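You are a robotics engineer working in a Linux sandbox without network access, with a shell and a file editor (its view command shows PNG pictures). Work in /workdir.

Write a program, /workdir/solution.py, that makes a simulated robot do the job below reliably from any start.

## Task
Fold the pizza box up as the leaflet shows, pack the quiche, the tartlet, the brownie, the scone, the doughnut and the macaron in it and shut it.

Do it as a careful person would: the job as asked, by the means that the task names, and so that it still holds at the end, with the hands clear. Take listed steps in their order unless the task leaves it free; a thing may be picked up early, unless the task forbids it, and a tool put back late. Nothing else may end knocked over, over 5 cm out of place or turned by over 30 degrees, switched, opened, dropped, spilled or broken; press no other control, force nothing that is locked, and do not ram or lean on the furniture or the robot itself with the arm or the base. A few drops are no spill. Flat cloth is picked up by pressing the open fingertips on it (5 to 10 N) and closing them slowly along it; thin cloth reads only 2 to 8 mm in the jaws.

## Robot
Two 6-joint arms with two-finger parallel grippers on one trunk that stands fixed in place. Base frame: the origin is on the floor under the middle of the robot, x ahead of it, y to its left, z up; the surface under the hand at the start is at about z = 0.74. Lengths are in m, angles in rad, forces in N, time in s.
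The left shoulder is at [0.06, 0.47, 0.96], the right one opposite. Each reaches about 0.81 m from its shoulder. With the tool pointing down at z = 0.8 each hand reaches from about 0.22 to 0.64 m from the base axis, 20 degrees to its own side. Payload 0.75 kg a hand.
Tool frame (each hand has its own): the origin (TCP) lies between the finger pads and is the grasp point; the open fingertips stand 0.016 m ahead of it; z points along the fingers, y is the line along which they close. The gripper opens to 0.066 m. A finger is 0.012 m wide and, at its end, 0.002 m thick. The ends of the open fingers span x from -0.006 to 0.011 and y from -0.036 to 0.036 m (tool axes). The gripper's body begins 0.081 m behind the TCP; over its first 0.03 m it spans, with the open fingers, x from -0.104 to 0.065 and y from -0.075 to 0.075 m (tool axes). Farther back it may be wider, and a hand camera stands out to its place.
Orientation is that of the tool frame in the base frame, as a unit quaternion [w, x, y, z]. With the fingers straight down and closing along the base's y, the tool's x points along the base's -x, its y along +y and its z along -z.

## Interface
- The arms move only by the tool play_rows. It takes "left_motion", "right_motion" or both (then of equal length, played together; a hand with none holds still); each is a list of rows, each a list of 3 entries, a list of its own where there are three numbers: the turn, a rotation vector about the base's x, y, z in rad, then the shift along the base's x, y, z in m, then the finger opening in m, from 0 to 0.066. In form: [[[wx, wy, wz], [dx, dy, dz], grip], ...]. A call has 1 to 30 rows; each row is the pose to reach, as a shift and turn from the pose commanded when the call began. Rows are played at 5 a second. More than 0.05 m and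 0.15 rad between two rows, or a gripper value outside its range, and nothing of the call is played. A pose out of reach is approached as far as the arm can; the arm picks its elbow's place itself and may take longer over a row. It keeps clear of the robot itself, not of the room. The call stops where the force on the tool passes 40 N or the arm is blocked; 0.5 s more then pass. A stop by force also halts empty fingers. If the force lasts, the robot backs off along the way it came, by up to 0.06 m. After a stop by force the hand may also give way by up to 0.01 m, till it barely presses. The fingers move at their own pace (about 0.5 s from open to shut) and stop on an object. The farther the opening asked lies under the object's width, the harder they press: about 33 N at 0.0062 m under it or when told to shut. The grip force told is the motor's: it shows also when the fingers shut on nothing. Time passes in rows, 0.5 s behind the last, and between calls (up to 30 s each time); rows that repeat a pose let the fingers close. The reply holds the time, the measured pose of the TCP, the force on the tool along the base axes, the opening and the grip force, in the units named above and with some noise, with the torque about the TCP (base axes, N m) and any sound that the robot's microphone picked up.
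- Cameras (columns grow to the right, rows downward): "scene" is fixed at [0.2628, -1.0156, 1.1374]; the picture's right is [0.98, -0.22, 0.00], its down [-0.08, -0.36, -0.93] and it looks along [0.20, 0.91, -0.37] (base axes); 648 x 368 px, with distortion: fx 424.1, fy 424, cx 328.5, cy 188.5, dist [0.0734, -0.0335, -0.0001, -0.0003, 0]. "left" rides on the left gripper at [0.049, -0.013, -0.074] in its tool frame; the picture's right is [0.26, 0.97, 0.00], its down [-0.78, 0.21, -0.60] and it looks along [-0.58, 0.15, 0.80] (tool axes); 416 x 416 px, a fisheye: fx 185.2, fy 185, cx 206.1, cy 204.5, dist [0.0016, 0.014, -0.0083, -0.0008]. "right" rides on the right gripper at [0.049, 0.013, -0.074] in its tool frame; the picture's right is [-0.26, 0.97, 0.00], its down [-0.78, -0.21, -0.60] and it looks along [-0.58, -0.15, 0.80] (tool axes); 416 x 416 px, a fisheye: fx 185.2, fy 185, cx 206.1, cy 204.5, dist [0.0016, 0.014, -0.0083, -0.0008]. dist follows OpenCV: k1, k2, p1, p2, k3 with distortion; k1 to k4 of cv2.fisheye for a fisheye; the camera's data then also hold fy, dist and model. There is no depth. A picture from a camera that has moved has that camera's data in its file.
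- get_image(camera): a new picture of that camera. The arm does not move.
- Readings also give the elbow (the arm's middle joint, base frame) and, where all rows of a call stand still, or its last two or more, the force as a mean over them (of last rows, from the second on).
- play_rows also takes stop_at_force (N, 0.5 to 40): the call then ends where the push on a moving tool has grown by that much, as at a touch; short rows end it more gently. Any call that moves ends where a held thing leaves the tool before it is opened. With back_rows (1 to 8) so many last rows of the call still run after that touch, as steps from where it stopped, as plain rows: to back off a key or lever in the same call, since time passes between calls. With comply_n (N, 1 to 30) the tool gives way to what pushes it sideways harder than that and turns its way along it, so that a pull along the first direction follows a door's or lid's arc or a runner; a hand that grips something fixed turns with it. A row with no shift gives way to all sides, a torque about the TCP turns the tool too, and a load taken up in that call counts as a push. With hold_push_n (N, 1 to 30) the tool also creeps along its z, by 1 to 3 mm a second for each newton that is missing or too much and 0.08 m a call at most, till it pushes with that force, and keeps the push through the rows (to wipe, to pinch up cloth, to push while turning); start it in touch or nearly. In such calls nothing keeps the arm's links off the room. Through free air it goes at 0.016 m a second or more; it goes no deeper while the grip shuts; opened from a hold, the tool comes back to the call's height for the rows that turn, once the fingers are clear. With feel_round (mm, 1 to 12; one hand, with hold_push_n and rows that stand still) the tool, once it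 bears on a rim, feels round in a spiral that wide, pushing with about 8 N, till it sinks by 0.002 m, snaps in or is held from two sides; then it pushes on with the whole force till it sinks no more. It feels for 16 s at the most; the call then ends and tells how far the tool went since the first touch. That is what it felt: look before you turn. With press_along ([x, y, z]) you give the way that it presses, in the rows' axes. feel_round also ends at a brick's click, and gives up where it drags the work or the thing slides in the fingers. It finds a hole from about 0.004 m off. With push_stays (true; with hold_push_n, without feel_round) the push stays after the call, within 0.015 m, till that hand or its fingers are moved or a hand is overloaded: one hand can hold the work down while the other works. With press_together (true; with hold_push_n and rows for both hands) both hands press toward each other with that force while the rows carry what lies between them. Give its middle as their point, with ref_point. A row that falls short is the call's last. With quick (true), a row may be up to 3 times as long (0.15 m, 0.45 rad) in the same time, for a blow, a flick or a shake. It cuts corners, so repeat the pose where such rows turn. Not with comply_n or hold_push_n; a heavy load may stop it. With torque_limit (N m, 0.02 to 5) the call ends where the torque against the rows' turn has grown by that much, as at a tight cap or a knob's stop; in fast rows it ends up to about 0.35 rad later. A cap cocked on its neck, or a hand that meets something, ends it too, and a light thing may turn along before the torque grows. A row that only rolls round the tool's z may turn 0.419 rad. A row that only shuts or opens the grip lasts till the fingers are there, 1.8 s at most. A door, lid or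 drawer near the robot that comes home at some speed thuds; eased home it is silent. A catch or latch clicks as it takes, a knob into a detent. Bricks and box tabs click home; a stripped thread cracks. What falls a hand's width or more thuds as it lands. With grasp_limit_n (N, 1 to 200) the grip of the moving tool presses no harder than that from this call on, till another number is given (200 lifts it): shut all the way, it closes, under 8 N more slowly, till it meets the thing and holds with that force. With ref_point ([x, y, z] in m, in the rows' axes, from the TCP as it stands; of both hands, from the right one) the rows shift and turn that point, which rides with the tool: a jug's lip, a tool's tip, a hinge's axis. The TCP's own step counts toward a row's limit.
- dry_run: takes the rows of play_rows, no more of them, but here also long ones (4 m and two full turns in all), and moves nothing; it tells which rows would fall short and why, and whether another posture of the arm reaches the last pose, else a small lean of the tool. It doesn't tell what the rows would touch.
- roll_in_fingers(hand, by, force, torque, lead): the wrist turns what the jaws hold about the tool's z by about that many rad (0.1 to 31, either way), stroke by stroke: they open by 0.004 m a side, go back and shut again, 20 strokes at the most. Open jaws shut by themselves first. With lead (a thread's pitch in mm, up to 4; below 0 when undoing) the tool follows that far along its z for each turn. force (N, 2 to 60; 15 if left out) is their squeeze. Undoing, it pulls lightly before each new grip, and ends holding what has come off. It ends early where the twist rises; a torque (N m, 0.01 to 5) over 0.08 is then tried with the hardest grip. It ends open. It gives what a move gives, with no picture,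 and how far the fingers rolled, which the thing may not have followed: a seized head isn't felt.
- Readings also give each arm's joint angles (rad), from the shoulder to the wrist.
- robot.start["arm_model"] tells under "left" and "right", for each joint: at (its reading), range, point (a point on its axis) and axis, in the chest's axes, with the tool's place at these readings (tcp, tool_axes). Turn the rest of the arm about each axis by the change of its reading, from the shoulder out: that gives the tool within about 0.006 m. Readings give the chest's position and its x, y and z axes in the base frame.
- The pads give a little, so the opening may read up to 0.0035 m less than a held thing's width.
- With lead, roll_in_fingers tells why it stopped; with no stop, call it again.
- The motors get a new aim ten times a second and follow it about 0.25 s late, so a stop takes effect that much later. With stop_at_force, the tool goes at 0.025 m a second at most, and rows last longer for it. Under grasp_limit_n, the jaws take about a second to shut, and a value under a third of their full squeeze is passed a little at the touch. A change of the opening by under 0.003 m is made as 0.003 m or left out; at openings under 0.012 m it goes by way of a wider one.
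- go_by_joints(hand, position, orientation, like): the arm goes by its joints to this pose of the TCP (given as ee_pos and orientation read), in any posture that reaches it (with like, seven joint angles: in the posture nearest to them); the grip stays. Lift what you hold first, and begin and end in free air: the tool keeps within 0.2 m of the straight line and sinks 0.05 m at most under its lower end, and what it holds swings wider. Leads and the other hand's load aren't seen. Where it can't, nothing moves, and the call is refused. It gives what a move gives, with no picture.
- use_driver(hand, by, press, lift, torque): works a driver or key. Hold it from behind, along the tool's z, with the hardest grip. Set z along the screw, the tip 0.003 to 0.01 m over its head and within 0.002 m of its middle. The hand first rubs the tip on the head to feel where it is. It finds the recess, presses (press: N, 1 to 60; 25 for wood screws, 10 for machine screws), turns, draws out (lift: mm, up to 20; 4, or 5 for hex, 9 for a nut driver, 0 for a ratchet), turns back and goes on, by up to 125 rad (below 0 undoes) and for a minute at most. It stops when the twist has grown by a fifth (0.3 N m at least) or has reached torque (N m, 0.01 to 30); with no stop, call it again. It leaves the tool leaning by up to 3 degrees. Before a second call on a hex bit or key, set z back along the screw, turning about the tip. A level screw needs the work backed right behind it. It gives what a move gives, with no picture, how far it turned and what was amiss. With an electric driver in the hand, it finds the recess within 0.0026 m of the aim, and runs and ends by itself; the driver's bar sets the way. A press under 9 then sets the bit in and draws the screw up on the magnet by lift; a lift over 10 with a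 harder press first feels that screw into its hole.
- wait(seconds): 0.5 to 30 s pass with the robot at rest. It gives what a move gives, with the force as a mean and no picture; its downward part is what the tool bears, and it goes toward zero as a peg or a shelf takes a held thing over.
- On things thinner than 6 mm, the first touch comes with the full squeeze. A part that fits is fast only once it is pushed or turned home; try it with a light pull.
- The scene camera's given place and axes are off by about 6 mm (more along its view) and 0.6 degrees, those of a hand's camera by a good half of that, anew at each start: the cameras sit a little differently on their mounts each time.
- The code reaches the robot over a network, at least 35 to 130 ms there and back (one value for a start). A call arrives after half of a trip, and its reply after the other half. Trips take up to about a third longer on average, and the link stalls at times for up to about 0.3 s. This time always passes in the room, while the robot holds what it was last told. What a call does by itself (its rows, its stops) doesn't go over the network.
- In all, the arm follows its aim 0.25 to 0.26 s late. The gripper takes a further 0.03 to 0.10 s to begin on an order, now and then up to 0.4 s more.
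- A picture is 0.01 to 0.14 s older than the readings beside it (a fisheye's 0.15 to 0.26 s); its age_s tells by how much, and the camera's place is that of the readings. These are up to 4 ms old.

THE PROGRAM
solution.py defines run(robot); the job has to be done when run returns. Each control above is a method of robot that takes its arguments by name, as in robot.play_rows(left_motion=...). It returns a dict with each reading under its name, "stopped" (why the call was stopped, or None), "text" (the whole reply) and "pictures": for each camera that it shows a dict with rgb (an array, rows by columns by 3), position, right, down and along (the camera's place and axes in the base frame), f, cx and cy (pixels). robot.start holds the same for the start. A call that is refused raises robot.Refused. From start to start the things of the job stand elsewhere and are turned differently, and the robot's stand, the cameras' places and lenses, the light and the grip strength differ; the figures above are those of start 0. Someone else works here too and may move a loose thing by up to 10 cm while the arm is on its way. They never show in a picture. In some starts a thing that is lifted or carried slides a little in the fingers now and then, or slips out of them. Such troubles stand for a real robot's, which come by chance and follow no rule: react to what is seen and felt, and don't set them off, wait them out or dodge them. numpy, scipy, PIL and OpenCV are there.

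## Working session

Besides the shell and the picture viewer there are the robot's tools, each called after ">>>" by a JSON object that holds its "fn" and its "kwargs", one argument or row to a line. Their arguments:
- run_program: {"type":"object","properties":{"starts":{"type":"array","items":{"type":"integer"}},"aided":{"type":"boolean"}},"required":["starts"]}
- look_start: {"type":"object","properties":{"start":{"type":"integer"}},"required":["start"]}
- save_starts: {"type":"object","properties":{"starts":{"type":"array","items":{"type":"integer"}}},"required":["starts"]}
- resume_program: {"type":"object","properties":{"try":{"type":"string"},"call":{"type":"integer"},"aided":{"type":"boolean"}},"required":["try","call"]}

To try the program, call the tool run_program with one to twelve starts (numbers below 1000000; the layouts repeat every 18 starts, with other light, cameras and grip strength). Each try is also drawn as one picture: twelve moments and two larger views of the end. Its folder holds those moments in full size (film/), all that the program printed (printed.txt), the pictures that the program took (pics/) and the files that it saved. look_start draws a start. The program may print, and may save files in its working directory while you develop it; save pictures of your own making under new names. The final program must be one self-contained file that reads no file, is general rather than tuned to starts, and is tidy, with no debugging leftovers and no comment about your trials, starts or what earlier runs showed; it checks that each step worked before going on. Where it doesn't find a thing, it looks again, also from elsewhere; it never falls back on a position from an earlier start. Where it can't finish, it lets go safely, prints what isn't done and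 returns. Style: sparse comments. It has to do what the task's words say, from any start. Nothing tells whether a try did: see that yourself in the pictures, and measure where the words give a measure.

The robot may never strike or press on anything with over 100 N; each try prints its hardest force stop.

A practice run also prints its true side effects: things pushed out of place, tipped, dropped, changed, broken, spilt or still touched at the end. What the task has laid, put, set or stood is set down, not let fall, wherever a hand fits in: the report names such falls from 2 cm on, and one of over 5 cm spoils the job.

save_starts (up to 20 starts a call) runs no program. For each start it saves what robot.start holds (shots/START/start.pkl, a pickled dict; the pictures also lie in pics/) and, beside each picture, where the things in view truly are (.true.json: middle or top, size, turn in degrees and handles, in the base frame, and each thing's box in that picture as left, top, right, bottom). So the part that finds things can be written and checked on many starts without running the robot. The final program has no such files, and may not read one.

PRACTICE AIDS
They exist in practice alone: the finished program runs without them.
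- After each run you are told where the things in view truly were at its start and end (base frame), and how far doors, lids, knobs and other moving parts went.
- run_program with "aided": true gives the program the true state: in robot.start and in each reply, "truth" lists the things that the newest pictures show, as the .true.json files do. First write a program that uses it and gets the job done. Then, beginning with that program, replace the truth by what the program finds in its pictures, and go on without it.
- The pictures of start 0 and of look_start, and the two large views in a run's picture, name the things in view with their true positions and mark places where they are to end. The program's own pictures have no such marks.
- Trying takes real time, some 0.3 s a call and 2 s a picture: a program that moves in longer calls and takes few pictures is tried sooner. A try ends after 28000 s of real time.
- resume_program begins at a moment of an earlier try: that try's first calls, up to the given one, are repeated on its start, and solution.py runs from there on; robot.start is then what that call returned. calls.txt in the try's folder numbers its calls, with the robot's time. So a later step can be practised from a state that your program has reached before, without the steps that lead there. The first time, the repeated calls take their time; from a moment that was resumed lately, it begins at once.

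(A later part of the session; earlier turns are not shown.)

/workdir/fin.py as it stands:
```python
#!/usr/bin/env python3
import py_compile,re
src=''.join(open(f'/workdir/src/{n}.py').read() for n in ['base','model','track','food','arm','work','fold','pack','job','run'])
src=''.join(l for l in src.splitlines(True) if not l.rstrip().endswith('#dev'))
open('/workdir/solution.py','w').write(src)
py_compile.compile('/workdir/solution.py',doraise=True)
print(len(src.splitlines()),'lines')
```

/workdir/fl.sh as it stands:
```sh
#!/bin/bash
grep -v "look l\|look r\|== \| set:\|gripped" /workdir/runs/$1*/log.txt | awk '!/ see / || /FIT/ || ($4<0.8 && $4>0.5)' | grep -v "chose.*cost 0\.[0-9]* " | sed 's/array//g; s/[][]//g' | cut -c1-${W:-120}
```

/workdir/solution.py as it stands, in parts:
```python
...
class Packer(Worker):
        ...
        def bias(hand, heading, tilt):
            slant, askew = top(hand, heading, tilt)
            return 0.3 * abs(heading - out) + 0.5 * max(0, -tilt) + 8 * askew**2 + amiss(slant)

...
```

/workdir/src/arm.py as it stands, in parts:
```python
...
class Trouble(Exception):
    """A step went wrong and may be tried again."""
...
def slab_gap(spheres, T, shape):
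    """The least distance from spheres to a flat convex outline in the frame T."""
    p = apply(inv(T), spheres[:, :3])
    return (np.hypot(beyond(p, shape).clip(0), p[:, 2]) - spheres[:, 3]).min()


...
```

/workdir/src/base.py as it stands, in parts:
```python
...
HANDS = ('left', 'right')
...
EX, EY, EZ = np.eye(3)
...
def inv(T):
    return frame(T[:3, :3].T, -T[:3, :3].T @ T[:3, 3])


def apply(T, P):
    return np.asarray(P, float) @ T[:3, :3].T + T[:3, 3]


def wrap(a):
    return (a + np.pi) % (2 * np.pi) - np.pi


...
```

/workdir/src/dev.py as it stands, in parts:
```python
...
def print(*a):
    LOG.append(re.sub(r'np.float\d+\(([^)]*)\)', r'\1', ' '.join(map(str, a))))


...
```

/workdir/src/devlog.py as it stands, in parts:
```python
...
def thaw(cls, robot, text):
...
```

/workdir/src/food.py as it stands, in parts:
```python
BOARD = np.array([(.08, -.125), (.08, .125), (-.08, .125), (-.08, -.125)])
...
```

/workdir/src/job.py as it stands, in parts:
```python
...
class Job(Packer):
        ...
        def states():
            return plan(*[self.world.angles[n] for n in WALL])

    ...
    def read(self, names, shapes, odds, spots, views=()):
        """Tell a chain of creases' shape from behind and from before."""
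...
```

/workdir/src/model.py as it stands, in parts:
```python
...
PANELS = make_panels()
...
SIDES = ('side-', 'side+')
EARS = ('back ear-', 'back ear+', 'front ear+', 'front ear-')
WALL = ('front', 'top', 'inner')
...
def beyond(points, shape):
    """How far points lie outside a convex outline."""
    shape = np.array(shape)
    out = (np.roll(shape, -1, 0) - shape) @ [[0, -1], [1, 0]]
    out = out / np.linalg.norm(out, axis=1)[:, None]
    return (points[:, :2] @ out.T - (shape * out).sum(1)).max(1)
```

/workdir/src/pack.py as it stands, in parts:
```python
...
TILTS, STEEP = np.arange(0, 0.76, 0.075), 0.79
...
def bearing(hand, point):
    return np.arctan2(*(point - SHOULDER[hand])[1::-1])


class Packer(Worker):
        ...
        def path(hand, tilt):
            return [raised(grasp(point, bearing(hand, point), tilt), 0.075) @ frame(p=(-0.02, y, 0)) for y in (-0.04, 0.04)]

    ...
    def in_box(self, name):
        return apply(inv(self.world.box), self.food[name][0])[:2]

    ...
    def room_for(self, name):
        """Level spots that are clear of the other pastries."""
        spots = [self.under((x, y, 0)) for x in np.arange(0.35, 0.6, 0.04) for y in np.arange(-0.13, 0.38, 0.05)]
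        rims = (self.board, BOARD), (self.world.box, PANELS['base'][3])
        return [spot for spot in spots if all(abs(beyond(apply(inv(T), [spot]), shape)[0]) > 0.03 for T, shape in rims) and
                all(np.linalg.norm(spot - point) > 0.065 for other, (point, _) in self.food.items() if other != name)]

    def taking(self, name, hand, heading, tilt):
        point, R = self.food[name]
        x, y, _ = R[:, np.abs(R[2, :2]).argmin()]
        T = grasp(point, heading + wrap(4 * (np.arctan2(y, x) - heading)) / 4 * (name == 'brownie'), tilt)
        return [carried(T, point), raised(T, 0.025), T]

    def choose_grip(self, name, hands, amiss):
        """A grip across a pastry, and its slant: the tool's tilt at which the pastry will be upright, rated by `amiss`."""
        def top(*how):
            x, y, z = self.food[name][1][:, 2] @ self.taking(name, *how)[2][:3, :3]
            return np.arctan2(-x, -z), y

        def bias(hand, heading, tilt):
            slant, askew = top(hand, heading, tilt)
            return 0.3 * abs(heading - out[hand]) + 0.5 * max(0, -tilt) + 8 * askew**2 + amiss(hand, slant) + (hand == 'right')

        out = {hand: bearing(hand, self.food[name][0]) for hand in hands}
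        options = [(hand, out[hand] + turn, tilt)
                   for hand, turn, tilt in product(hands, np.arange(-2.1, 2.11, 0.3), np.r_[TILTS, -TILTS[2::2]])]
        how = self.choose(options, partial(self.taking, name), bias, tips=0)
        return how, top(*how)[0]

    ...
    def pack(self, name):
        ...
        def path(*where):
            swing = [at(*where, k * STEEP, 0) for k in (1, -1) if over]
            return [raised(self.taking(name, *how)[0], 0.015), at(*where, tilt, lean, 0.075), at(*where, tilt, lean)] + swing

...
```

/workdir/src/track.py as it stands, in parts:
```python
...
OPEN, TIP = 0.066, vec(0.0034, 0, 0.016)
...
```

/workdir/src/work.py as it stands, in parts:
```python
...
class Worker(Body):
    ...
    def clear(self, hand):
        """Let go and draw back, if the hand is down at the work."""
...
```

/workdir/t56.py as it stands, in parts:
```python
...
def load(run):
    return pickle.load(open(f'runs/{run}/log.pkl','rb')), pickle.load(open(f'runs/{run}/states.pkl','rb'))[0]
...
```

```bash
cd /workdir && sed -n '60,400p' runs/148_start117/log.txt | grep -v "see \(tartlet\|brownie\|scone\|doughnut\|macaron\)\|see quiche 0.0" | sed 's/array//g; s/[][]//g' | cut -c1-130 | head -75
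```

```text
742 look l 0.70/267 e(1,6,1):
742 see quiche 0.17 (453,-39,743) e(14,-12) z768 tilt90
757 see quiche 0.73 (440,-22,757) e(1,5) z768 tilt90 FIT z767 tilt90 to-15
  chose left 0.6 cost 1.20 strain 0.00
763 see quiche 0.82 (439,-23,758) e(-0,4) z768 tilt90 FIT z767 tilt94 to-4
763 == packing the quiche:
  chose right side- 0 -1 0.3 cost 0.78 strain 0.33
768 look r 0.78/166 e(1,4,1) be-~79 !:
772 put at  0.367 -0.055  0.   : box(371,-67,741,-2,t0) r(-2,1,0) w40 g0 F(0,-1,-2)
773 look r 0.70/164 e(-0,4,1) be-~79 !:
  chose left -0.02 0.38 cost 3.83 strain 0.86
  chose left 0.43 0.07 0.74 -2.37 cost 0.89 strain 0.89
778 see quiche -0.49 (438,12,758) e(2,157) z768 tilt90 FIT z767 tilt94 to-27
packing the quiche: it has moved
781 look l 0.83/221 e(-2,6,0) be-~79 !:
787 look l 0.91/307 e(-1,6,1):
787 see quiche 0.16 (460,-172,740) e(24,-27) z768 tilt90
802 see quiche 0.72 (437,-138,757) e(1,7) z768 tilt90 FIT z767 tilt92 to-5
  chose right 0.0 cost 0.09 strain 0.09
810 see quiche 0.78 (435,-140,757) e(-1,5) z768 tilt90 FIT z767 tilt91 to-173
810 == packing the quiche:
  chose right 0.12 0.75 cost 1.27 strain 0.00
  chose right  0.39 -0.08  0.74 2.97 cost 0.93 strain 0.01
815 see quiche 0.60 (437,-140,757) e(1,5) z768 tilt90 FIT z767 tilt91 to-162
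817 see quiche 0.64 (439,-140,757) e(3,5) z768 tilt90 FIT z767 tilt91 to-157
820 gripped: be+=82 r(0,-1,-0) w51 g5 F(0,0,-0)
824 set: be+=68 box(407,-181,741,148,t0) r(6,8,24) w51 g10 F(-6,-8,24)
RIGHTED quiche ((394., -87., 768.), 'tilt', 90, 'box', ( 25., -26.,  27.))
  chose right 0.08 cost 0.15 strain 0.00
832 see quiche 0.77 (393,-82,757) e(-1,5) z768 tilt90 FIT z767 tilt89 to-8
832 == packing the quiche: box(400,-190,741,149,t0)
  chose right -0.04 -0.15 cost 2.80 strain 0.14
  chose right  0.43 -0.08  0.74 -0.19 cost 0.67 strain 0.17
837 see quiche 0.80 (395,-83,757) e(1,4) z768 tilt90 FIT z767 tilt89 to-10
839 see quiche 0.81 (397,-84,757) e(3,3) z768 tilt90 FIT z767 tilt89 to-10
842 gripped: r(-1,1,0) w52 g5 F(-3,-2,1)
845 set: be+=71 box(444,-185,741,149,t0) r(3,2,6) w52 g3 F(-4,-3,7)
RIGHTED quiche ((432., -89., 768.), 'tilt', 90, 'box', ( 63., -27.,  27.))
  chose right 0.15 cost 0.41 strain 0.11
853 see quiche 0.79 (430,-84,758) e(-2,5) z768 tilt90 FIT z768 tilt90 to-10
853 == packing the quiche: box(442,-190,741,149,t0)
  chose right -0.09 0.08 cost 3.10 strain 0.04
  chose right  0.43 -0.08  0.74 -0.19 cost 0.60 strain 0.10
858 see quiche 0.73 (430,-86,758) e(-2,3) z768 tilt90 FIT z768 tilt90 to-13
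860 see quiche 0.73 (431,-86,758) e(-1,3) z768 tilt90 FIT z768 tilt90 to-14
863 gripped: r(-1,1,-1) w52 g4 F(-2,-3,0)
866 set: back=10 box(444,-184,742,149,t0) r(1,2,4) w52 g3 F(-2,-3,3)
RIGHTED quiche ((433., -86., 768.), 'tilt', 90, 'box', ( 64., -24.,  27.))
  chose right 0.15 cost 0.41 strain 0.11
874 see quiche 0.87 (432,-78,757) e(-1,8) z768 tilt90 FIT z767 tilt86 to-11
RESULT packing the quiche False
874 == packing the tartlet: be+=75
  chose left 0 0.52 cost 0.84 strain 0.66
  chose left -0.8 0.52 cost 0.18 strain 0.00
884 gripped: l(1,0,0) w49 g3 F(-1,0,-0)
886 look l 0.23/89 0.14/117 0.17/134 LOST e(-74,124,-150) be+~93 !:
888 set: l(-1,0,0) w49 g3 F(-3,-0,2)
packing the tartlet: the box is not seen
892 look l 0.09/192 0.05/272 0.18/290 LOST e(-74,124,-150) be+~93 !:
895 look l 0.09/269 0.15/150 0.14/189 LOST e(-74,124,-150) be+~93 ! be-~78 !:
898 look l 0.02/219 0.07/272 0.24/238 LOST e(-74,124,-150) be+~93 !:
903 look r 0.02/255 0.08/321 0.17/289 LOST e(-74,124,-150) be+~93 !:
908 look s 0.57/497 0.57/497 e(87,165,-176) be+~93 ! be-~78 !:
908 look r 0.50/175 0.78/172 e(105,198,-179) be+~93 ! be-~78 !:
908 look l 0.44/24 0.67/25 e(107,197,-179) be+~93 ! be-~78 !:
911 see quiche 0.23 (540,371,750) e(107,457) z768 tilt90
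914 look l 0.27/302 0.51/336 0.49/339 LOST e(107,197,-179) be+~93 ! w-~83 ! back~4 ! flap~63 !:
929 see quiche 0.26 (435,-103,753) e(2,-17) z768 tilt90 FIT z762 tilt68 to-21
  chose left 0.0 cost 0.00 strain 0.00
935 == packing the tartlet:
  chose right side- 0 -1 0.6 cost 1.39 strain 0.49
940 look r 0.47/159 0.57/172 0.32/316 e(115,195,-180) be+~93 ! be-~78 ! w-~83 ! back~4 ! flap~63 !:
944 put at  0.367 -0.055  0.   : w+=90 box(361,-285,741,-180,t0) r(-1,-0,-1) w40 g0 F(-1,0,-2)
945 look r 0.38/194 0.38/203 0.39/221 e(5,264,179) be+~93 ! be-~78 ! w-~83 ! back~4 ! flap~63 !:
  chose right side- 0 -1 0.0 cost 0.00 strain 0.00
```

```bash
cd /workdir && grep -A22 "== packing the scone" runs/146_start110/log.txt | cut -c1-130 | tail -22; grep -A14 "== packing the macaron" runs/146_start110/log.txt | cut -c1-130; W=130 ./fl.sh 147 | grep -v "^END\|RESULT" | head -24;  W=130 ./fl.sh 149 | grep -v "^END\|RESULT" | head -24
```

```text
  chose left 0 0.45 cost 0.19 strain 0.06
  chose left -0.99 0.45 cost 0.09 strain 0.00
850 see scone 0.99 (514,102,750) e(5,1) z763 tilt0
852 see scone 0.98 (518,102,750) e(9,1) z763 tilt0
856 gripped: l(0,-1,1) w37 g8 F(-0,-0,-0)
858 look l 0.88/69 e(5,5,-1) [be-~82 !] [top~90 !] [inner~90 !]:
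860 set: l(1,0,1) w37 g5 F(-1,2,1)
862 look l 0.88/81 e(8,0,-1) [be-~82 !] [top~90 !] [inner~90 !]:
862 see scone 0.96 (337,-52,743) e(8,-1) z756 tilt0
RESULT packing the scone True
862 == packing the doughnut:
  chose left 0 0.45 cost 0.25 strain 0.11
  chose left -0.56 0.52 cost 0.76 strain 0.71
865 see doughnut 0.97 (628,120,750) e(5,1) z761 tilt0
867 see doughnut 0.98 (631,124,750) e(8,5) z761 tilt0
872 gripped: l(-3,-0,-3) w42 g6 F(3,-2,-0)
874 look l 0.93/145 e(7,-1,-1) [top~90 !] [inner~90 !]:
876 set: l(-0,-3,5) w43 g4 F(-4,3,5)
878 look l 0.88/194 e(6,-0,-1) [top~90 !] [inner~90 !]:
878 see doughnut 0.85 (407,-5,743) e(6,2) z765 tilt46
RESULT packing the doughnut True
878 == packing the macaron:
878 == packing the macaron:
  chose left 0 0.22 cost 0.07 strain 0.00
  chose left -0.68 0.45 cost 1.30 strain 0.89
881 see macaron 1.00 (582,51,750) e(7,-2) z761 tilt0
883 see macaron 1.00 (583,52,750) e(8,-1) z761 tilt0
888 gripped: l(0,-1,0) w43 g4 F(1,-1,-0)
890 look l 0.89/180 e(3,-2,-1) [be-~82 !] [top~90 !] [inner~90 !]:
892 set: l(-2,1,2) w43 g4 F(-1,1,1)
894 look l 0.94/180 e(5,-1,-1) [be-~82 !] [top~90 !] [inner~90 !]:
894 see macaron 1.00 (333,-0,743) e(7,-0) z754 tilt0
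RESULT packing the macaron True
END quiche (array([ 24., -50.,  11.]), 0)
END tartlet (array([-37., -67.,  11.]), 0)
END brownie (array([28.,  6., 12.]), 0)
END scone (array([-44.,  -2.,  15.]), 0)
  chose left 0.15 0.75 cost 1.12 strain 0.75
DROP quiche (0.07263630452334942, -0.05583002791381547) (( 438., -116.,  752.), 'tilt', 0, 'box', ( 73., -57.,  11.))
packing the quiche: it has slipped from the fingers
641 see quiche 0.88 (435,-117,744) e(-3,-1) z752 tilt0 FIT z754 tilt6 to-153
  chose left 0.15 0.75 cost 1.17 strain 0.79
  chose left -0.7 0.75 cost 1.22 strain 0.91
646 see quiche 0.79 (435,-112,744) e(-3,4) z752 tilt0 FIT z754 tilt6 to-156
648 see quiche 0.83 (439,-117,744) e(1,-1) z752 tilt0 FIT z754 tilt6 to-160
packing the quiche: it has moved
659 see quiche 0.90 (433,-117,744) e(-5,-1) z752 tilt0 FIT z753 tilt3 to-177
  chose left 0.15 0.75 cost 1.13 strain 0.75
  chose left -0.7 0.75 cost 1.03 strain 0.90
664 see quiche 0.78 (434,-111,744) e(-4,5) z752 tilt0 FIT z753 tilt3 to178
666 see quiche 0.83 (439,-113,744) e(1,3) z752 tilt0 FIT z753 tilt3 to169
DROP doughnut (0.07017239425323014, -0.037485365812229665) (( 449., -116.,  764.), 'tilt', 44, 'box', ( 75., -54.,  23.))
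packing the doughnut: it has slipped from the fingers
748 see doughnut 0.53 (472,-122,743) e(23,-6) z764 tilt44
763 see doughnut 0.65 (452,-125,743) e(3,-9) z764 tilt44
763 see doughnut 0.67 (450,-121,752) e(1,-5) z764 tilt44 FIT z763 tilt40 to12
771 see doughnut 0.83 (446,-118,754) e(-3,-2) z764 tilt44 FIT z765 tilt45 to1
  chose right 0.14 -0.15 cost 2.92 strain 0.43
776 see doughnut 0.83 (448,-116,754) e(-1,-0) z764 tilt44 FIT z765 tilt45 to0
778 see doughnut 0.83 (448,-118,754) e(-1,-2) z764 tilt44 FIT z765 tilt45 to1
  chose left 0.15 0.75 cost 1.20 strain 0.82
DROP quiche (0.07302358519720131, -0.05938422544112386) (( 391., -104.,  752.), 'tilt', 180, 'box', ( 23., -41.,  11.))
packing the quiche: it has slipped from the fingers
733 see quiche 0.92 (393,-105,743) e(2,-1) z752 tilt180 FIT z753 tilt178 to-108
741 see quiche 0.91 (395,-108,744) e(4,-4) z752 tilt180 FIT z754 tilt175 to-175
746 see quiche 0.97 (395,-104,744) e(4,0) z752 tilt180 FIT z754 tilt175 to-176
748 see quiche 0.97 (396,-106,744) e(5,-2) z752 tilt180 FIT z754 tilt175 to-175
RIGHTED quiche ((424., 372., 749.), 'tilt', 0, 'box', ( 50., 434.,   8.))
  chose left 0.15 0.75 cost 1.17 strain 0.79
DROP scone (0.07590469476567414, 0.017745549307560823) ((439., -57., 783.), 'tilt', 59, 'box', (74.,  8., 42.))
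packing the scone: it has slipped from the fingers
852 see scone 0.81 (442,-60,764) e(3,-3) z783 tilt59 FIT z777 tilt53 to176
  chose left -0.35 0.75 cost 1.10 strain 0.51
857 see scone 0.96 (447,-61,764) e(8,-4) z783 tilt59 FIT z777 tilt53 to170
859 see scone 0.96 (447,-62,764) e(8,-5) z783 tilt59 FIT z777 tilt53 to167
RIGHTED scone ((418., 124., 763.), 'tilt', 0, 'box', ( 49., 187.,  22.))
875 see scone 0.85 (422,120,750) e(4,-4) z763 tilt0 FIT z763 tilt1 to124
878 see scone 0.79 (422,120,750) e(4,-4) z763 tilt0 FIT z763 tilt1 to119
880 see scone 0.85 (423,121,750) e(5,-3) z763 tilt0 FIT z763 tilt1 to113
```

```bash
cd /workdir && python3 - <<'EOF'
import sys; sys.path.insert(0,'/workdir'); from ed import sub
p='/workdir/src/pack.py'
sub(p,'''        rims = (self.board, BOARD), (self.world.box, PANELS['base'][3])
        return [spot for spot in spots if all(abs(beyond(apply(inv(T), [spot]), shape)[0]) > 0.03 for T, shape in rims) and
''','''        rims = (self.board, BOARD, 0.03), (self.world.box, PANELS['base'][3], 0.045)
        return [spot for spot in spots if all(abs(beyond(apply(inv(T), [spot]), shape)[0]) > d for T, shape, d in rims) and
''')
sub(p,'''        out = {hand: bearing(hand, self.food[name][0]) for hand in hands}
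        options = [(hand, out[hand] + turn, tilt)
                   for hand, turn, tilt in product(hands, np.arange(-2.1, 2.11, 0.3), np.r_[TILTS, -TILTS[2::2]])]
''','''        def free_of_card(how):
            between = np.c_[apply(self.taking(name, *how)[2], np.linspace(-EY, EY, 23) * OPEN / 2), np.zeros(23)]
            return all(slab_gap(between, frames[n], PANELS[n][3]) > 0.002 for n in (*SIDES, *EARS, *WALL))

        frames, out = self.world.frames(), {hand: bearing(hand, self.food[name][0]) for hand in hands}
        ways = product(hands, np.arange(-2.1, 2.11, 0.3), np.r_[TILTS, -TILTS[2::2]])
        options = list(filter(free_of_card, [(hand, out[hand] + turn, tilt) for hand, turn, tilt in ways]))
        if not options:
            raise Trouble('no finger fits beside it')
''')
EOF
cat > t69.py <<'EOF'
import sys,pickle,base64,time,builtins
src=''.join(open(f'/workdir/src/{n}.py').read() for n in ['base','model','track','food','arm','work','fold','pack','job','devlog','dev'])
exec(src)
class R: pass
for run,call,name in [('148_start117',698,'quiche'),('148_start117',722,'quiche'),('148_start117',812,'quiche'),('146_start110',701,'tartlet'),('146_start110',747,'tartlet'),('146_start110',829,'brownie'),('147_start115',643,'quiche'),('147_start115',773,'doughnut'),('149_start120',743,'quiche'),('149_start120',854,'scone'),('146_start110',863,'doughnut')]:
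    first,st=pickle.load(open(f'runs/{run}/states.pkl','rb'))
    B=thaw(Job,R(),base64.b64encode(pickle.dumps((call,st[call]))))
    LOG.clear(); t=time.time()
    up=B.food[name][1][2,2]; over=up<-0.65
    try:
        B.choose_grip(name,HANDS if B.food[name][0][1]<0.04 else ['left'],(lambda h,s:8*(s-0.4)**2) if up>=0.7 else (lambda h,s:2*max(0,abs(wrap(s-np.pi*over))-STEEP)))
    except Trouble as e: print(e)
    builtins.print(run,call,name,np.round(B.in_box(name)*1e3),round(up,2),LOG,round(time.time()-t,1))
EOF
python3 t69.py
```

```text
148_start117 698 quiche [ 75. -69.] -0.12 ['  chose right -0.16 -0.15 cost 3.43 strain 0.16'] 0.2
148_start117 722 quiche [69. 28.] -0.03 ['  chose left -0.32 0.45 cost 3.39 strain 0.41'] 0.2
148_start117 812 quiche [ 67. -78.] -0.01 ['  chose right 0.12 0.75 cost 1.27 strain 0.00'] 0.1
146_start110 701 tartlet [ 71. -70.] -1.0 ['  chose right 0.14 0.52 cost 1.54 strain 0.00'] 0.8
146_start110 747 tartlet [ 68. -27.] -0.95 ['  chose right 0.5 0.45 cost 1.15 strain 0.06'] 0.5
146_start110 829 brownie [69. -1.] 0.97 ['  chose right 0.83 0.45 cost 2.04 strain 0.00'] 0.6
147_start115 643 quiche [ 67. -57.] 0.99 ['  chose left -0.7 0.75 cost 1.97 strain 0.91'] 0.6
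147_start115 773 doughnut [ 72. -55.] 0.7 ['  chose right 0.14 -0.15 cost 3.08 strain 0.43'] 0.1
149_start120 743 quiche [ 30. -46.] -1.0 ['  chose left -1.05 0.68 cost 0.58 strain 0.52'] 0.4
149_start120 854 scone [78.  4.] 0.6 ['  chose left -0.35 0.75 cost 1.10 strain 0.51'] 0.1
146_start110 863 doughnut [250. 161.] 1.0 ['  chose left -0.56 0.52 cost 0.84 strain 0.71'] 0.2Traceback (most recent call last):
  File "<stdin>", line 3, in <module>
  File "/workdir/ed.py", line 3, in sub
    s = open(path).read()
        ~~~~^^^^^^
FileNotFoundError: [Errno 2] No such file or directory: '/workdir/src//workdir/src/pack.py.py'
```

```bash
cd /workdir && python3 - <<'EOF'
import sys; sys.path.insert(0,'/workdir'); from ed import sub
p='pack'
sub(p,'''        rims = (self.board, BOARD), (self.world.box, PANELS['base'][3])
        return [spot for spot in spots if all(abs(beyond(apply(inv(T), [spot]), shape)[0]) > 0.03 for T, shape in rims) and
''','''        rims = (self.board, BOARD, 0.03), (self.world.box, PANELS['base'][3], 0.045)
        return [spot for spot in spots if all(abs(beyond(apply(inv(T), [spot]), shape)[0]) > d for T, shape, d in rims) and
''')
sub(p,'''        out = {hand: bearing(hand, self.food[name][0]) for hand in hands}
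        options = [(hand, out[hand] + turn, tilt)
                   for hand, turn, tilt in product(hands, np.arange(-2.1, 2.11, 0.3), np.r_[TILTS, -TILTS[2::2]])]
''','''        def free_of_card(how):
            between = np.c_[apply(self.taking(name, *how)[2], np.linspace(-EY, EY, 23) * OPEN / 2), np.zeros(23)]
            return all(slab_gap(between, frames[n], PANELS[n][3]) > 0.002 for n in (*SIDES, *EARS, *WALL))

        frames, out = self.world.frames(), {hand: bearing(hand, self.food[name][0]) for hand in hands}
        ways = product(hands, np.arange(-2.1, 2.11, 0.3), np.r_[TILTS, -TILTS[2::2]])
        options = list(filter(free_of_card, [(hand, out[hand] + turn, tilt) for hand, turn, tilt in ways]))
        if not options:
            raise Trouble('no finger fits beside it')
''')
EOF
python3 t69.py
```

```text
148_start117 698 quiche [ 75. -69.] -0.12 ['  chose right 2.54 0.0 cost 6.60 strain 0.00'] 0.1
148_start117 722 quiche [69. 28.] -0.03 ['  chose left -0.32 0.45 cost 3.39 strain 0.41'] 0.3
148_start117 812 quiche [ 67. -78.] -0.01 ['  chose right 2.22 -0.75 cost 9.01 strain 0.44'] 0.1
146_start110 701 tartlet [ 71. -70.] -1.0 ['  chose right 0.74 0.38 cost 2.14 strain 0.13'] 0.2
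146_start110 747 tartlet [ 68. -27.] -0.95 ['  chose right 0.5 0.45 cost 1.15 strain 0.06'] 0.5
146_start110 829 brownie [69. -1.] 0.97 ['  chose right 0.83 0.45 cost 2.04 strain 0.00'] 0.5
147_start115 643 quiche [ 67. -57.] 0.99 ['  chose left -0.7 0.75 cost 1.97 strain 0.91'] 0.5
147_start115 773 doughnut [ 72. -55.] 0.7 ['  chose right 0.14 -0.15 cost 3.08 strain 0.43'] 0.2
149_start120 743 quiche [ 30. -46.] -1.0 ['  chose left -1.05 0.68 cost 0.58 strain 0.52'] 0.5
149_start120 854 scone [78.  4.] 0.6 ['  chose left -0.35 0.75 cost 1.10 strain 0.51'] 0.2
146_start110 863 doughnut [250. 161.] 1.0 ['  chose left -0.56 0.52 cost 0.84 strain 0.71'] 0.3
```

```bash
cd /workdir && python3 - <<'EOF'
import sys; sys.path.insert(0,'/workdir'); from ed import sub
p='pack'
sub(p,'''        def free_of_card(how):
            between = np.c_[apply(self.taking(name, *how)[2], np.linspace(-EY, EY, 23) * OPEN / 2), np.zeros(23)]
            return all(slab_gap(between, frames[n], PANELS[n][3]) > 0.002 for n in (*SIDES, *EARS, *WALL))
''','''        def sound(how):
            """Whether the grip is fair, and no card stands between the fingertips."""
            between = np.c_[apply(self.taking(name, *how)[2], np.linspace(-EY, EY, 23) * OPEN / 2), np.zeros(23)]
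            return bias(*how) < 4.5 and all(slab_gap(between, frames[n], PANELS[n][3]) > 0.002 for n in (*SIDES, *EARS, *WALL))
''')
sub(p,'filter(free_of_card,','filter(sound,')
EOF
python3 t69.py && ./fin.py && python3 chk2.py | grep -v "unused arg" ; awk 'length>130' solution.py; grep -c "#dev" solution.py; cp solution.py sol_150.py
```

```text
148_start117 698 quiche [ 75. -69.] -0.12 ['no finger fits beside it'] 0.1
148_start117 722 quiche [69. 28.] -0.03 ['  chose left -0.32 0.45 cost 3.39 strain 0.41'] 0.3
148_start117 812 quiche [ 67. -78.] -0.01 ['no finger fits beside it'] 0.1
146_start110 701 tartlet [ 71. -70.] -1.0 ['  chose right 0.74 0.38 cost 2.14 strain 0.13'] 0.2
146_start110 747 tartlet [ 68. -27.] -0.95 ['  chose right 0.5 0.45 cost 1.15 strain 0.06'] 0.5
146_start110 829 brownie [69. -1.] 0.97 ['  chose right 0.83 0.45 cost 2.04 strain 0.00'] 0.5
147_start115 643 quiche [ 67. -57.] 0.99 ['  chose left -0.7 0.75 cost 1.97 strain 0.91'] 0.5
147_start115 773 doughnut [ 72. -55.] 0.7 ['  chose right 0.14 -0.15 cost 3.08 strain 0.43'] 0.2
149_start120 743 quiche [ 30. -46.] -1.0 ['  chose left -1.05 0.68 cost 0.58 strain 0.52'] 0.6
149_start120 854 scone [78.  4.] 0.6 ['  chose left -0.35 0.75 cost 1.10 strain 0.51'] 0.2
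146_start110 863 doughnut [250. 161.] 1.0 ['  chose left -0.56 0.52 cost 0.84 strain 0.71'] 0.3
2408 lines
[]
0
```

>>> {"fn": "run_program", "kwargs": {
  "starts": [158,159,160,161,162,163,164,165,166,167,168,169]
}}

```text
start 158: the program ran to its end; ended at 1494 s after 956 calls; force stops 5, the hardest at 45 N; side effects: none; picture: runs/150_start158/film.png
truly, at the start (base frame, m): pizza box middle [0.448, -0.256, 0.741], turned 166.0 degrees; quiche middle [0.541, 0.11, 0.759], turned 98.0 degrees; pizza box inside top [0.448, -0.258, 0.743], turned 166.0 degrees; tartlet middle [0.529, 0.192, 0.759], turned 98.0 degrees; brownie middle [0.459, 0.099, 0.76], turned 98.0 degrees; scone middle [0.448, 0.18, 0.763], turned 98.0 degrees; doughnut middle [0.378, 0.087, 0.761], turned 98.0 degrees; macaron middle [0.367, 0.168, 0.761], turned 98.0 degrees; pastry board middle [0.454, 0.139, 0.745], turned 98.0 degrees; pizza box right side middle [0.33, -0.227, 0.741], turned to 0.0 degrees (shut 90.0, open 0.0); pizza box right front ear middle [0.36, -0.103, 0.741], turned to -0.0 degrees (shut 90.0, open 0.0); pizza box front wall middle [0.478, -0.133, 0.741], turned to -0.0 degrees (shut 90.0, open 0.0); pizza box wall top middle [0.485, -0.106, 0.741], turned to -0.0 degrees (shut 90.0, open 0.0); pizza box right back ear middle [0.3, -0.35, 0.741], turned to 0.0 degrees (shut 90.0, open 0.0); pizza box inner wall middle [0.492, -0.078, 0.741], turned to 0.0 degrees (shut 90.0, open 0.0); pizza box back wall middle [0.418, -0.379, 0.741], turned to -0.0 degrees (shut 90.0, open 0.0)
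truly, at the end (base frame, m): pizza box middle [0.366, -0.075, 0.741], turned 179.0 degrees; pizza box inside top [0.366, -0.077, 0.743], turned 179.0 degrees; pizza box right back ear middle [0.295, -0.172, 0.767], turned to 89.4 degrees (shut 90.0, open 0.0); pizza box back wall middle [0.364, -0.178, 0.767], turned to 87.8 degrees (shut 90.0, open 0.0); pizza box lid middle [0.365, -0.082, 0.788], turned to 94.2 degrees (shut 90.0, open 0.0); pizza box right lid wing middle [0.278, -0.078, 0.769], turned to 102.2 degrees (shut 90.0, open 0.0); pizza box right side middle [0.269, -0.073, 0.767], turned to 89.6 degrees (shut 90.0, open 0.0); pastry board middle [0.454, 0.139, 0.745], turned 98.0 degrees; pizza box wall top middle [0.367, 0.024, 0.792], turned to 89.4 degrees (shut 90.0, open 0.0); pizza box left side middle [0.462, -0.077, 0.767], turned to 89.6 degrees (shut 90.0, open 0.0); pizza box front wall middle [0.367, 0.027, 0.767], turned to 89.4 degrees (shut 90.0, open 0.0); pizza box inner wall middle [0.367, 0.02, 0.767], turned to 89.8 degrees (shut 90.0, open 0.0)
truly, parts that move: pizza box right side turns from 90 (shut) to 0 (open) degrees: 0 at the start, 0 to 140.7 on the way, 89.6 at the end; pizza box right front ear turns from 90 (shut) to 0 (open) degrees: -0 at the start, -12.7 to 172 on the way, 89.6 at the end; pizza box front wall turns from 90 (shut) to 0 (open) degrees: -0 at the start, -0.3 to 91.3 on the way, 89.4 at the end; pizza box wall top turns from 90 (shut) to 0 (open) degrees: -0 at the start, -0.2 to 97.8 on the way, 89.4 at the end; pizza box right back ear turns from 90 (shut) to 0 (open) degrees: 0 at the start, -12.7 to 172 on the way, 89.4 at the end; pizza box inner wall turns from 90 (shut) to 0 (open) degrees: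 0 at the start, 0 to 109.2 on the way, 89.8 at the end; pizza box back wall turns from 90 (shut) to 0 (open) degrees: -0 at the start, -3 to 90.5 on the way, 87.8 at the end; pizza box left side turns from 90 (shut) to 0 (open) degrees: 0 at the start, 0 to 137.7 on the way, 89.6 at the end
folding the flap: stopped in row 3 (right hand): the force on the tool passed its limit at 43 N (the readings are from after the stop); the commanded pose is now the measured one
folding the flap: stopped in row 3 (right hand): the force on the tool passed its limit at 43 N (the readings are from after the stop); the commanded pose is now the measured one
folding the flap: stopped in row 5 (right hand): the force on the tool passed its limit at 45 N (the readings are from after the stop); the commanded pose is now the measured one
folding the flap: stopped in row 3 (right hand): the force on the tool passed its limit at 44 N (the readings are from after the stop); the commanded pose is now the measured one
folding the flap: stopped in row 3 (right hand): the force on the tool passed its limit at 44 N (the readings are from after the stop); the commanded pose is now the measured one
packing the quiche: it has moved
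The box is folded, packed and shut.

start 159: the program ran to its end; ended at 1336 s after 876 calls; force stops 0; side effects: none; picture: runs/150_start159/film.png
truly, at the start (base frame, m): pizza box middle [0.385, -0.156, 0.741], turned -178.0 degrees; quiche middle [0.52, 0.246, 0.759], turned 143.0 degrees; pizza box inside top [0.385, -0.158, 0.743], turned -178.0 degrees; tartlet middle [0.454, 0.294, 0.759], turned 143.0 degrees; brownie middle [0.471, 0.18, 0.76], turned 143.0 degrees; scone middle [0.405, 0.229, 0.763], turned 143.0 degrees; doughnut middle [0.422, 0.114, 0.761], turned 143.0 degrees; macaron middle [0.356, 0.163, 0.761], turned 143.0 degrees; pastry board middle [0.438, 0.204, 0.745], turned 143.0 degrees; pizza box right front ear middle [0.26, -0.033, 0.741], turned to -0.0 degrees (shut 90.0, open 0.0); pizza box front wall middle [0.381, -0.03, 0.741], turned to -0.0 degrees (shut 90.0, open 0.0); pizza box wall top middle [0.38, -0.001, 0.741], turned to -0.0 degrees (shut 90.0, open 0.0); pizza box inner wall middle [0.379, 0.027, 0.741], turned to 0.0 degrees (shut 90.0, open 0.0); pizza box right side middle [0.263, -0.16, 0.741], turned to 0.0 degrees (shut 90.0, open 0.0); pizza box left front ear middle [0.503, -0.026, 0.741], turned to -0.0 degrees (shut 90.0, open 0.0); pizza box left side middle [0.506, -0.153, 0.741], turned to 0.0 degrees (shut 90.0, open 0.0)
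truly, at the end (base frame, m): pizza box middle [0.366, -0.055, 0.741], turned 179.0 degrees; pizza box inside top [0.366, -0.057, 0.743], turned 179.0 degrees; pizza box right back ear middle [0.296, -0.152, 0.767], turned to 89.5 degrees (shut 90.0, open 0.0); pizza box back wall middle [0.365, -0.158, 0.767], turned to 87.6 degrees (shut 90.0, open 0.0); pastry board middle [0.438, 0.204, 0.745], turned 143.0 degrees; pizza box lid middle [0.366, -0.062, 0.788], turned to 94.3 degrees (shut 90.0, open 0.0); pizza box right lid wing middle [0.275, -0.058, 0.768], turned to 93.9 degrees (shut 90.0, open 0.0); pizza box right side middle [0.27, -0.053, 0.767], turned to 89.6 degrees (shut 90.0, open 0.0); pizza box wall top middle [0.368, 0.044, 0.791], turned to 91.0 degrees (shut 90.0, open 0.0); pizza box front wall middle [0.368, 0.047, 0.767], turned to 89.4 degrees (shut 90.0, open 0.0); pizza box inner wall middle [0.368, 0.04, 0.767], turned to 88.2 degrees (shut 90.0, open 0.0); pizza box left side middle [0.463, -0.056, 0.767], turned to 89.6 degrees (shut 90.0, open 0.0)
truly, parts that move: pizza box right front ear turns from 90 (shut) to 0 (open) degrees: -0 at the start, -10.7 to 172 on the way, 89.6 at the end; pizza box front wall turns from 90 (shut) to 0 (open) degrees: -0 at the start, -0.3 to 91 on the way, 89.4 at the end; pizza box wall top turns from 90 (shut) to 0 (open) degrees: -0 at the start, -0.3 to 98.2 on the way, 91 at the end; pizza box inner wall turns from 90 (shut) to 0 (open) degrees: 0 at the start, -0.1 to 110.2 on the way, 88.2 at the end; pizza box right side turns from 90 (shut) to 0 (open) degrees: 0 at the start, 0 to 139.7 on the way, 89.6 at the end; pizza box left front ear turns from 90 (shut) to 0 (open) degrees: -0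 at the start, -11.6 to 172 on the way, 89.6 at the end; pizza box left side turns from 90 (shut) to 0 (open) degrees: 0 at the start, 0 to 140.2 on the way, 89.6 at the end; pizza box back wall turns from 90 (shut) to 0 (open) degrees: -0 at the start, -0.8 to 90.5 on the way, 87.6 at the end
packing the quiche: it has moved
packing the quiche: it has moved
packing the quiche: it has moved
packing the quiche: it has moved
packing the quiche: it has moved
packing the quiche: it has moved
packing the quiche: it has moved
The box is folded, packed and shut.

start 160: the program ran to its end; ended at 1265 s after 807 calls; force stops 1, the hardest at 40 N; side effects: none; picture: runs/150_start160/film.png
truly, at the start (base frame, m): pizza box middle [0.301, -0.146, 0.741], turned 173.0 degrees; quiche middle [0.577, 0.133, 0.759], turned 32.0 degrees; pizza box inside top [0.301, -0.148, 0.743], turned 173.0 degrees; tartlet middle [0.647, 0.177, 0.759], turned 32.0 degrees; brownie middle [0.533, 0.202, 0.76], turned 32.0 degrees; scone middle [0.603, 0.246, 0.763], turned 32.0 degrees; doughnut middle [0.49, 0.271, 0.761], turned 32.0 degrees; macaron middle [0.559, 0.315, 0.761], turned 32.0 degrees; pizza box front wall middle [0.317, -0.02, 0.741], turned to -0.0 degrees (shut 90.0, open 0.0); pizza box wall top middle [0.321, 0.008, 0.741], turned to -0.0 degrees (shut 90.0, open 0.0); pizza box left front ear middle [0.438, -0.035, 0.741], turned to -0.0 degrees (shut 90.0, open 0.0); pizza box inner wall middle [0.324, 0.035, 0.741], turned to 0.0 degrees (shut 90.0, open 0.0); pizza box left side middle [0.422, -0.162, 0.741], turned to 0.0 degrees (shut 90.0, open 0.0); pizza box right front ear middle [0.197, -0.004, 0.741], turned to -0.0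 degrees (shut 90.0, open 0.0); pizza box right side middle [0.18, -0.131, 0.741], turned to 0.0 degrees (shut 90.0, open 0.0); pizza box back wall middle [0.285, -0.272, 0.741], turned to -0.0 degrees (shut 90.0, open 0.0)
truly, at the end (base frame, m): pizza box middle [0.369, -0.054, 0.741], turned 179.0 degrees; pizza box inside top [0.369, -0.055, 0.743], turned 179.0 degrees; pizza box back wall middle [0.367, -0.156, 0.767], turned to 87.6 degrees (shut 90.0, open 0.0); pizza box lid middle [0.369, -0.061, 0.788], turned to 94.4 degrees (shut 90.0, open 0.0); pizza box right lid wing middle [0.277, -0.056, 0.768], turned to 91.4 degrees (shut 90.0, open 0.0); pizza box right side middle [0.272, -0.052, 0.767], turned to 89.6 degrees (shut 90.0, open 0.0); pizza box wall top middle [0.371, 0.045, 0.792], turned to 89.6 degrees (shut 90.0, open 0.0); pizza box front wall middle [0.371, 0.048, 0.767], turned to 89.4 degrees (shut 90.0, open 0.0); pizza box inner wall middle [0.371, 0.041, 0.767], turned to 89.5 degrees (shut 90.0, open 0.0); pastry board middle [0.568, 0.224, 0.745], turned 32.0 degrees; pizza box left side middle [0.466, -0.055, 0.767], turned to 89.6 degrees (shut 90.0, open 0.0)
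truly, parts that move: pizza box front wall turns from 90 (shut) to 0 (open) degrees: -0 at the start, -0.1 to 90.9 on the way, 89.4 at the end; pizza box wall top turns from 90 (shut) to 0 (open) degrees: -0 at the start, -0.2 to 98.6 on the way, 89.6 at the end; pizza box left front ear turns from 90 (shut) to 0 (open) degrees: -0 at the start, -8.4 to 172 on the way, 89.6 at the end; pizza box inner wall turns from 90 (shut) to 0 (open) degrees: 0 at the start, 0 to 110.3 on the way, 89.5 at the end; pizza box left side turns from 90 (shut) to 0 (open) degrees: 0 at the start, 0 to 138.6 on the way, 89.6 at the end; pizza box right front ear turns from 90 (shut) to 0 (open) degrees: -0 at the start, -8.5 to 163.4 on the way, 89.6 at the end; pizza box right side turns from 90 (shut) to 0 (open) degrees: 0 at the start, 0 to 138.7 on the way, 89.6 at the end; pizza box back wall turns from 90 (shut) to 0 (open) degrees: -0 at the start, -2 to 90.5 on the way, 87.6 at the end
folding the side-: stopped in row 6 (right hand): the force on the tool passed its limit at 40 N (the readings are from after the stop); the commanded pose is now the measured one
The box is folded, packed and shut.

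start 161: the program ran to its end; ended at 1524 s after 930 calls; force stops 0; side effects: none; picture: runs/150_start161/film.png
truly, at the start (base frame, m): pizza box middle [0.394, -0.216, 0.741], turned 166.0 degrees; quiche middle [0.491, 0.295, 0.759], turned -146.0 degrees; pizza box inside top [0.394, -0.217, 0.743], turned 166.0 degrees; tartlet middle [0.423, 0.249, 0.759], turned -146.0 degrees; brownie middle [0.537, 0.227, 0.76], turned -146.0 degrees; scone middle [0.468, 0.181, 0.763], turned -146.0 degrees; doughnut middle [0.582, 0.158, 0.761], turned -146.0 degrees; macaron middle [0.514, 0.113, 0.761], turned -146.0 degrees; pizza box right front ear middle [0.306, -0.063, 0.741], turned to -0.0 degrees (shut 90.0, open 0.0); pizza box right side middle [0.276, -0.187, 0.741], turned to 0.0 degrees (shut 90.0, open 0.0); pizza box front wall middle [0.424, -0.092, 0.741], turned to -0.0 degrees (shut 90.0, open 0.0); pizza box wall top middle [0.431, -0.065, 0.741], turned to -0.0 degrees (shut 90.0, open 0.0); pizza box inner wall middle [0.437, -0.038, 0.741], turned to 0.0 degrees (shut 90.0, open 0.0); pastry board middle [0.503, 0.204, 0.745], turned -146.0 degrees; pizza box right back ear middle [0.247, -0.31, 0.741], turned to 0.0 degrees (shut 90.0, open 0.0); pizza box left front ear middle [0.542, -0.12, 0.741], turned to -0.0 degrees (shut 90.0, open 0.0)
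truly, at the end (base frame, m): pizza box middle [0.365, -0.045, 0.741], turned 178.0 degrees; pizza box inside top [0.365, -0.047, 0.743], turned 178.0 degrees; pizza box back wall middle [0.362, -0.148, 0.767], turned to 87.6 degrees (shut 90.0, open 0.0); pizza box wall top middle [0.368, 0.053, 0.792], turned to 89.8 degrees (shut 90.0, open 0.0); pizza box right front ear middle [0.301, 0.055, 0.767], turned to 89.6 degrees (shut 90.0, open 0.0); pizza box lid middle [0.365, -0.052, 0.788], turned to 94.3 degrees (shut 90.0, open 0.0); pastry board middle [0.503, 0.204, 0.745], turned -146.0 degrees; pizza box right lid wing middle [0.274, -0.047, 0.768], turned to 93.6 degrees (shut 90.0, open 0.0); pizza box right side middle [0.268, -0.042, 0.767], turned to 89.6 degrees (shut 90.0, open 0.0); pizza box front wall middle [0.368, 0.057, 0.767], turned to 89.4 degrees (shut 90.0, open 0.0); pizza box inner wall middle [0.368, 0.05, 0.767], turned to 89.4 degrees (shut 90.0, open 0.0); pizza box left side middle [0.462, -0.048, 0.767], turned to 89.6 degrees (shut 90.0, open 0.0)
truly, parts that move: pizza box right front ear turns from 90 (shut) to 0 (open) degrees: -0 at the start, -8.4 to 172 on the way, 89.6 at the end; pizza box right side turns from 90 (shut) to 0 (open) degrees: 0 at the start, 0 to 138.7 on the way, 89.6 at the end; pizza box front wall turns from 90 (shut) to 0 (open) degrees: -0 at the start, -1 to 91.3 on the way, 89.4 at the end; pizza box wall top turns from 90 (shut) to 0 (open) degrees: -0 at the start, -0.3 to 98.2 on the way, 89.8 at the end; pizza box inner wall turns from 90 (shut) to 0 (open) degrees: 0 at the start, 0 to 109.7 on the way, 89.4 at the end; pizza box right back ear turns from 90 (shut) to 0 (open) degrees: 0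 at the start, -8.4 to 172 on the way, 89.4 at the end; pizza box left front ear turns from 90 (shut) to 0 (open) degrees: -0 at the start, -7 to 172 on the way, 89.6 at the end; pizza box back wall turns from 90 (shut) to 0 (open) degrees: -0 at the start, -11.6 to 90.5 on the way, 87.6 at the end
folding the back ear-: the ear is in the way
packing the quiche: stopped in row 6 (left hand): the held thing left the tool; the commanded pose is now the measured one
packing the quiche: stopped in row 7 (left hand): the held thing left the tool; the commanded pose is now the measured one
The box is folded, packed and shut.

start 162: the program ran to its end; ended at 1296 s after 799 calls; force stops 0; side effects: none; picture: runs/150_start162/film.png
truly, at the start (base frame, m): pizza box middle [0.435, -0.171, 0.741], turned 179.0 degrees; quiche middle [0.557, 0.168, 0.759], turned -24.0 degrees; pizza box inside top [0.435, -0.173, 0.743], turned 179.0 degrees; tartlet middle [0.632, 0.136, 0.759], turned -24.0 degrees; brownie middle [0.589, 0.244, 0.76], turned -24.0 degrees; scone middle [0.665, 0.211, 0.763], turned -24.0 degrees; doughnut middle [0.622, 0.319, 0.761], turned -24.0 degrees; macaron middle [0.697, 0.286, 0.761], turned -24.0 degrees; pizza box right front ear middle [0.316, -0.042, 0.741], turned to -0.0 degrees (shut 90.0, open 0.0); pizza box right side middle [0.313, -0.169, 0.741], turned to 0.0 degrees (shut 90.0, open 0.0); pizza box front wall middle [0.437, -0.045, 0.741], turned to -0.0 degrees (shut 90.0, open 0.0); pizza box wall top middle [0.438, -0.016, 0.741], turned to -0.0 degrees (shut 90.0, open 0.0); pizza box inner wall middle [0.438, 0.012, 0.741], turned to 0.0 degrees (shut 90.0, open 0.0); pizza box right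 back ear middle [0.311, -0.295, 0.741], turned to 0.0 degrees (shut 90.0, open 0.0); pizza box back wall middle [0.432, -0.298, 0.741], turned to -0.0 degrees (shut 90.0, open 0.0); pastry board middle [0.627, 0.227, 0.745], turned -24.0 degrees
truly, at the end (base frame, m): pizza box inside top [0.371, -0.045, 0.743], turned 180.0 degrees; pizza box back wall middle [0.37, -0.146, 0.767], turned to 87.6 degrees (shut 90.0, open 0.0); pizza box lid middle [0.371, -0.05, 0.788], turned to 94.3 degrees (shut 90.0, open 0.0); pizza box wall top middle [0.371, 0.055, 0.791], turned to 93.1 degrees (shut 90.0, open 0.0); pizza box right lid wing middle [0.279, -0.047, 0.768], turned to 90.8 degrees (shut 90.0, open 0.0); pizza box right side middle [0.274, -0.043, 0.767], turned to 89.6 degrees (shut 90.0, open 0.0); pizza box front wall middle [0.371, 0.059, 0.767], turned to 89.4 degrees (shut 90.0, open 0.0); pizza box inner wall middle [0.371, 0.051, 0.767], turned to 86.1 degrees (shut 90.0, open 0.0); pizza box lid flap middle [0.371, 0.047, 0.764], turned to 85.4 degrees (shut 90.0, open 0.0); pizza box left side middle [0.467, -0.044, 0.767], turned to 89.6 degrees (shut 90.0, open 0.0); pastry board middle [0.627, 0.227, 0.745], turned -24.0 degrees
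truly, parts that move: pizza box right front ear turns from 90 (shut) to 0 (open) degrees: -0 at the start, -5.6 to 172 on the way, 89.6 at the end; pizza box right side turns from 90 (shut) to 0 (open) degrees: 0 at the start, 0 to 137.3 on the way, 89.6 at the end; pizza box front wall turns from 90 (shut) to 0 (open) degrees: -0 at the start, -0.6 to 91.4 on the way, 89.4 at the end; pizza box wall top turns from 90 (shut) to 0 (open) degrees: -0 at the start, -0.2 to 97.4 on the way, 93.1 at the end; pizza box inner wall turns from 90 (shut) to 0 (open) degrees: 0 at the start, -0.1 to 110.5 on the way, 86.1 at the end; pizza box right back ear turns from 90 (shut) to 0 (open) degrees: 0 at the start, -5.5 to 172 on the way, 89.5 at the end; pizza box back wall turns from 90 (shut) to 0 (open) degrees: -0 at the start, -2.2 to 90.5 on the way, 87.6 at the end; pizza box left front ear turns from 90 (shut) to 0 (open) degrees: -0 at the start, -5.2 to 172 on the way, 89.6 at the end
The box is folded, packed and shut.

start 163: the program ran to its end; ended at 1163 s after 706 calls; force stops 0; side effects: none; picture: runs/150_start163/film.png
truly, at the start (base frame, m): pizza box middle [0.509, -0.207, 0.741], turned -167.0 degrees; quiche middle [0.398, 0.144, 0.759], turned -12.0 degrees; pizza box inside top [0.51, -0.208, 0.743], turned -167.0 degrees; tartlet middle [0.478, 0.127, 0.759], turned -12.0 degrees; brownie middle [0.415, 0.224, 0.76], turned -12.0 degrees; scone middle [0.495, 0.207, 0.763], turned -12.0 degrees; doughnut middle [0.433, 0.304, 0.761], turned -12.0 degrees; macaron middle [0.513, 0.287, 0.761], turned -12.0 degrees; pizza box right front ear middle [0.362, -0.11, 0.741], turned to -0.0 degrees (shut 90.0, open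 0.0); pastry board middle [0.455, 0.216, 0.745], turned -12.0 degrees; pizza box inner wall middle [0.468, -0.028, 0.741], turned to 0.0 degrees (shut 90.0, open 0.0); pizza box wall top middle [0.474, -0.055, 0.741], turned to -0.0 degrees (shut 90.0, open 0.0); pizza box front wall middle [0.48, -0.083, 0.741], turned to -0.0 degrees (shut 90.0, open 0.0); pizza box right side middle [0.391, -0.234, 0.741], turned to 0.0 degrees (shut 90.0, open 0.0); pizza box left front ear middle [0.599, -0.055, 0.741], turned to -0.0 degrees (shut 90.0, open 0.0); pizza box right back ear middle [0.42, -0.357, 0.741], turned to 0.0 degrees (shut 90.0, open 0.0)
truly, at the end (base frame, m): pizza box inside top [0.367, -0.052, 0.743], turned 177.0 degrees; pizza box back wall middle [0.362, -0.153, 0.767], turned to 87.6 degrees (shut 90.0, open 0.0); pastry board middle [0.455, 0.216, 0.745], turned -12.0 degrees; pizza box lid middle [0.367, -0.058, 0.788], turned to 94.4 degrees (shut 90.0, open 0.0); pizza box wall top middle [0.372, 0.048, 0.792], turned to 89.2 degrees (shut 90.0, open 0.0); pizza box right front ear middle [0.304, 0.051, 0.767], turned to 89.6 degrees (shut 90.0, open 0.0); pizza box right lid wing middle [0.275, -0.051, 0.768], turned to 90.2 degrees (shut 90.0, open 0.0); pizza box right side middle [0.27, -0.046, 0.767], turned to 89.6 degrees (shut 90.0, open 0.0); pizza box front wall middle [0.372, 0.051, 0.767], turned to 89.4 degrees (shut 90.0, open 0.0); pizza box inner wall middle [0.372, 0.044, 0.767], turned to 90.0 degrees (shut 90.0, open 0.0); pizza box lid flap middle [0.371, 0.039, 0.764], turned to 85.4 degrees (shut 90.0, open 0.0); pizza box left side middle [0.464, -0.055, 0.767], turned to 89.6 degrees (shut 90.0, open 0.0)
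truly, parts that move: pizza box right front ear turns from 90 (shut) to 0 (open) degrees: -0 at the start, -6.6 to 172 on the way, 89.6 at the end; pizza box inner wall turns from 90 (shut) to 0 (open) degrees: 0 at the start, 0 to 110.7 on the way, 90 at the end; pizza box wall top turns from 90 (shut) to 0 (open) degrees: -0 at the start, -0.3 to 97.9 on the way, 89.2 at the end; pizza box front wall turns from 90 (shut) to 0 (open) degrees: -0 at the start, -0 to 91.3 on the way, 89.4 at the end; pizza box right side turns from 90 (shut) to 0 (open) degrees: 0 at the start, 0 to 137.8 on the way, 89.6 at the end; pizza box left front ear turns from 90 (shut) to 0 (open) degrees: -0 at the start, -7.3 to 172 on the way, 89.6 at the end; pizza box right back ear turns from 90 (shut) to 0 (open) degrees: 0 at the start, -6.5 to 172 on the way, 89.5 at the end; pizza box back wall turns from 90 (shut) to 0 (open) degrees: -0 at the start, -2.1 to 90.5 on the way, 87.6 at the end
The box is folded, packed and shut.

start 164: the program ran to its end; ended at 1459 s after 890 calls; force stops 0; side effects: none; picture: runs/150_start164/film.png
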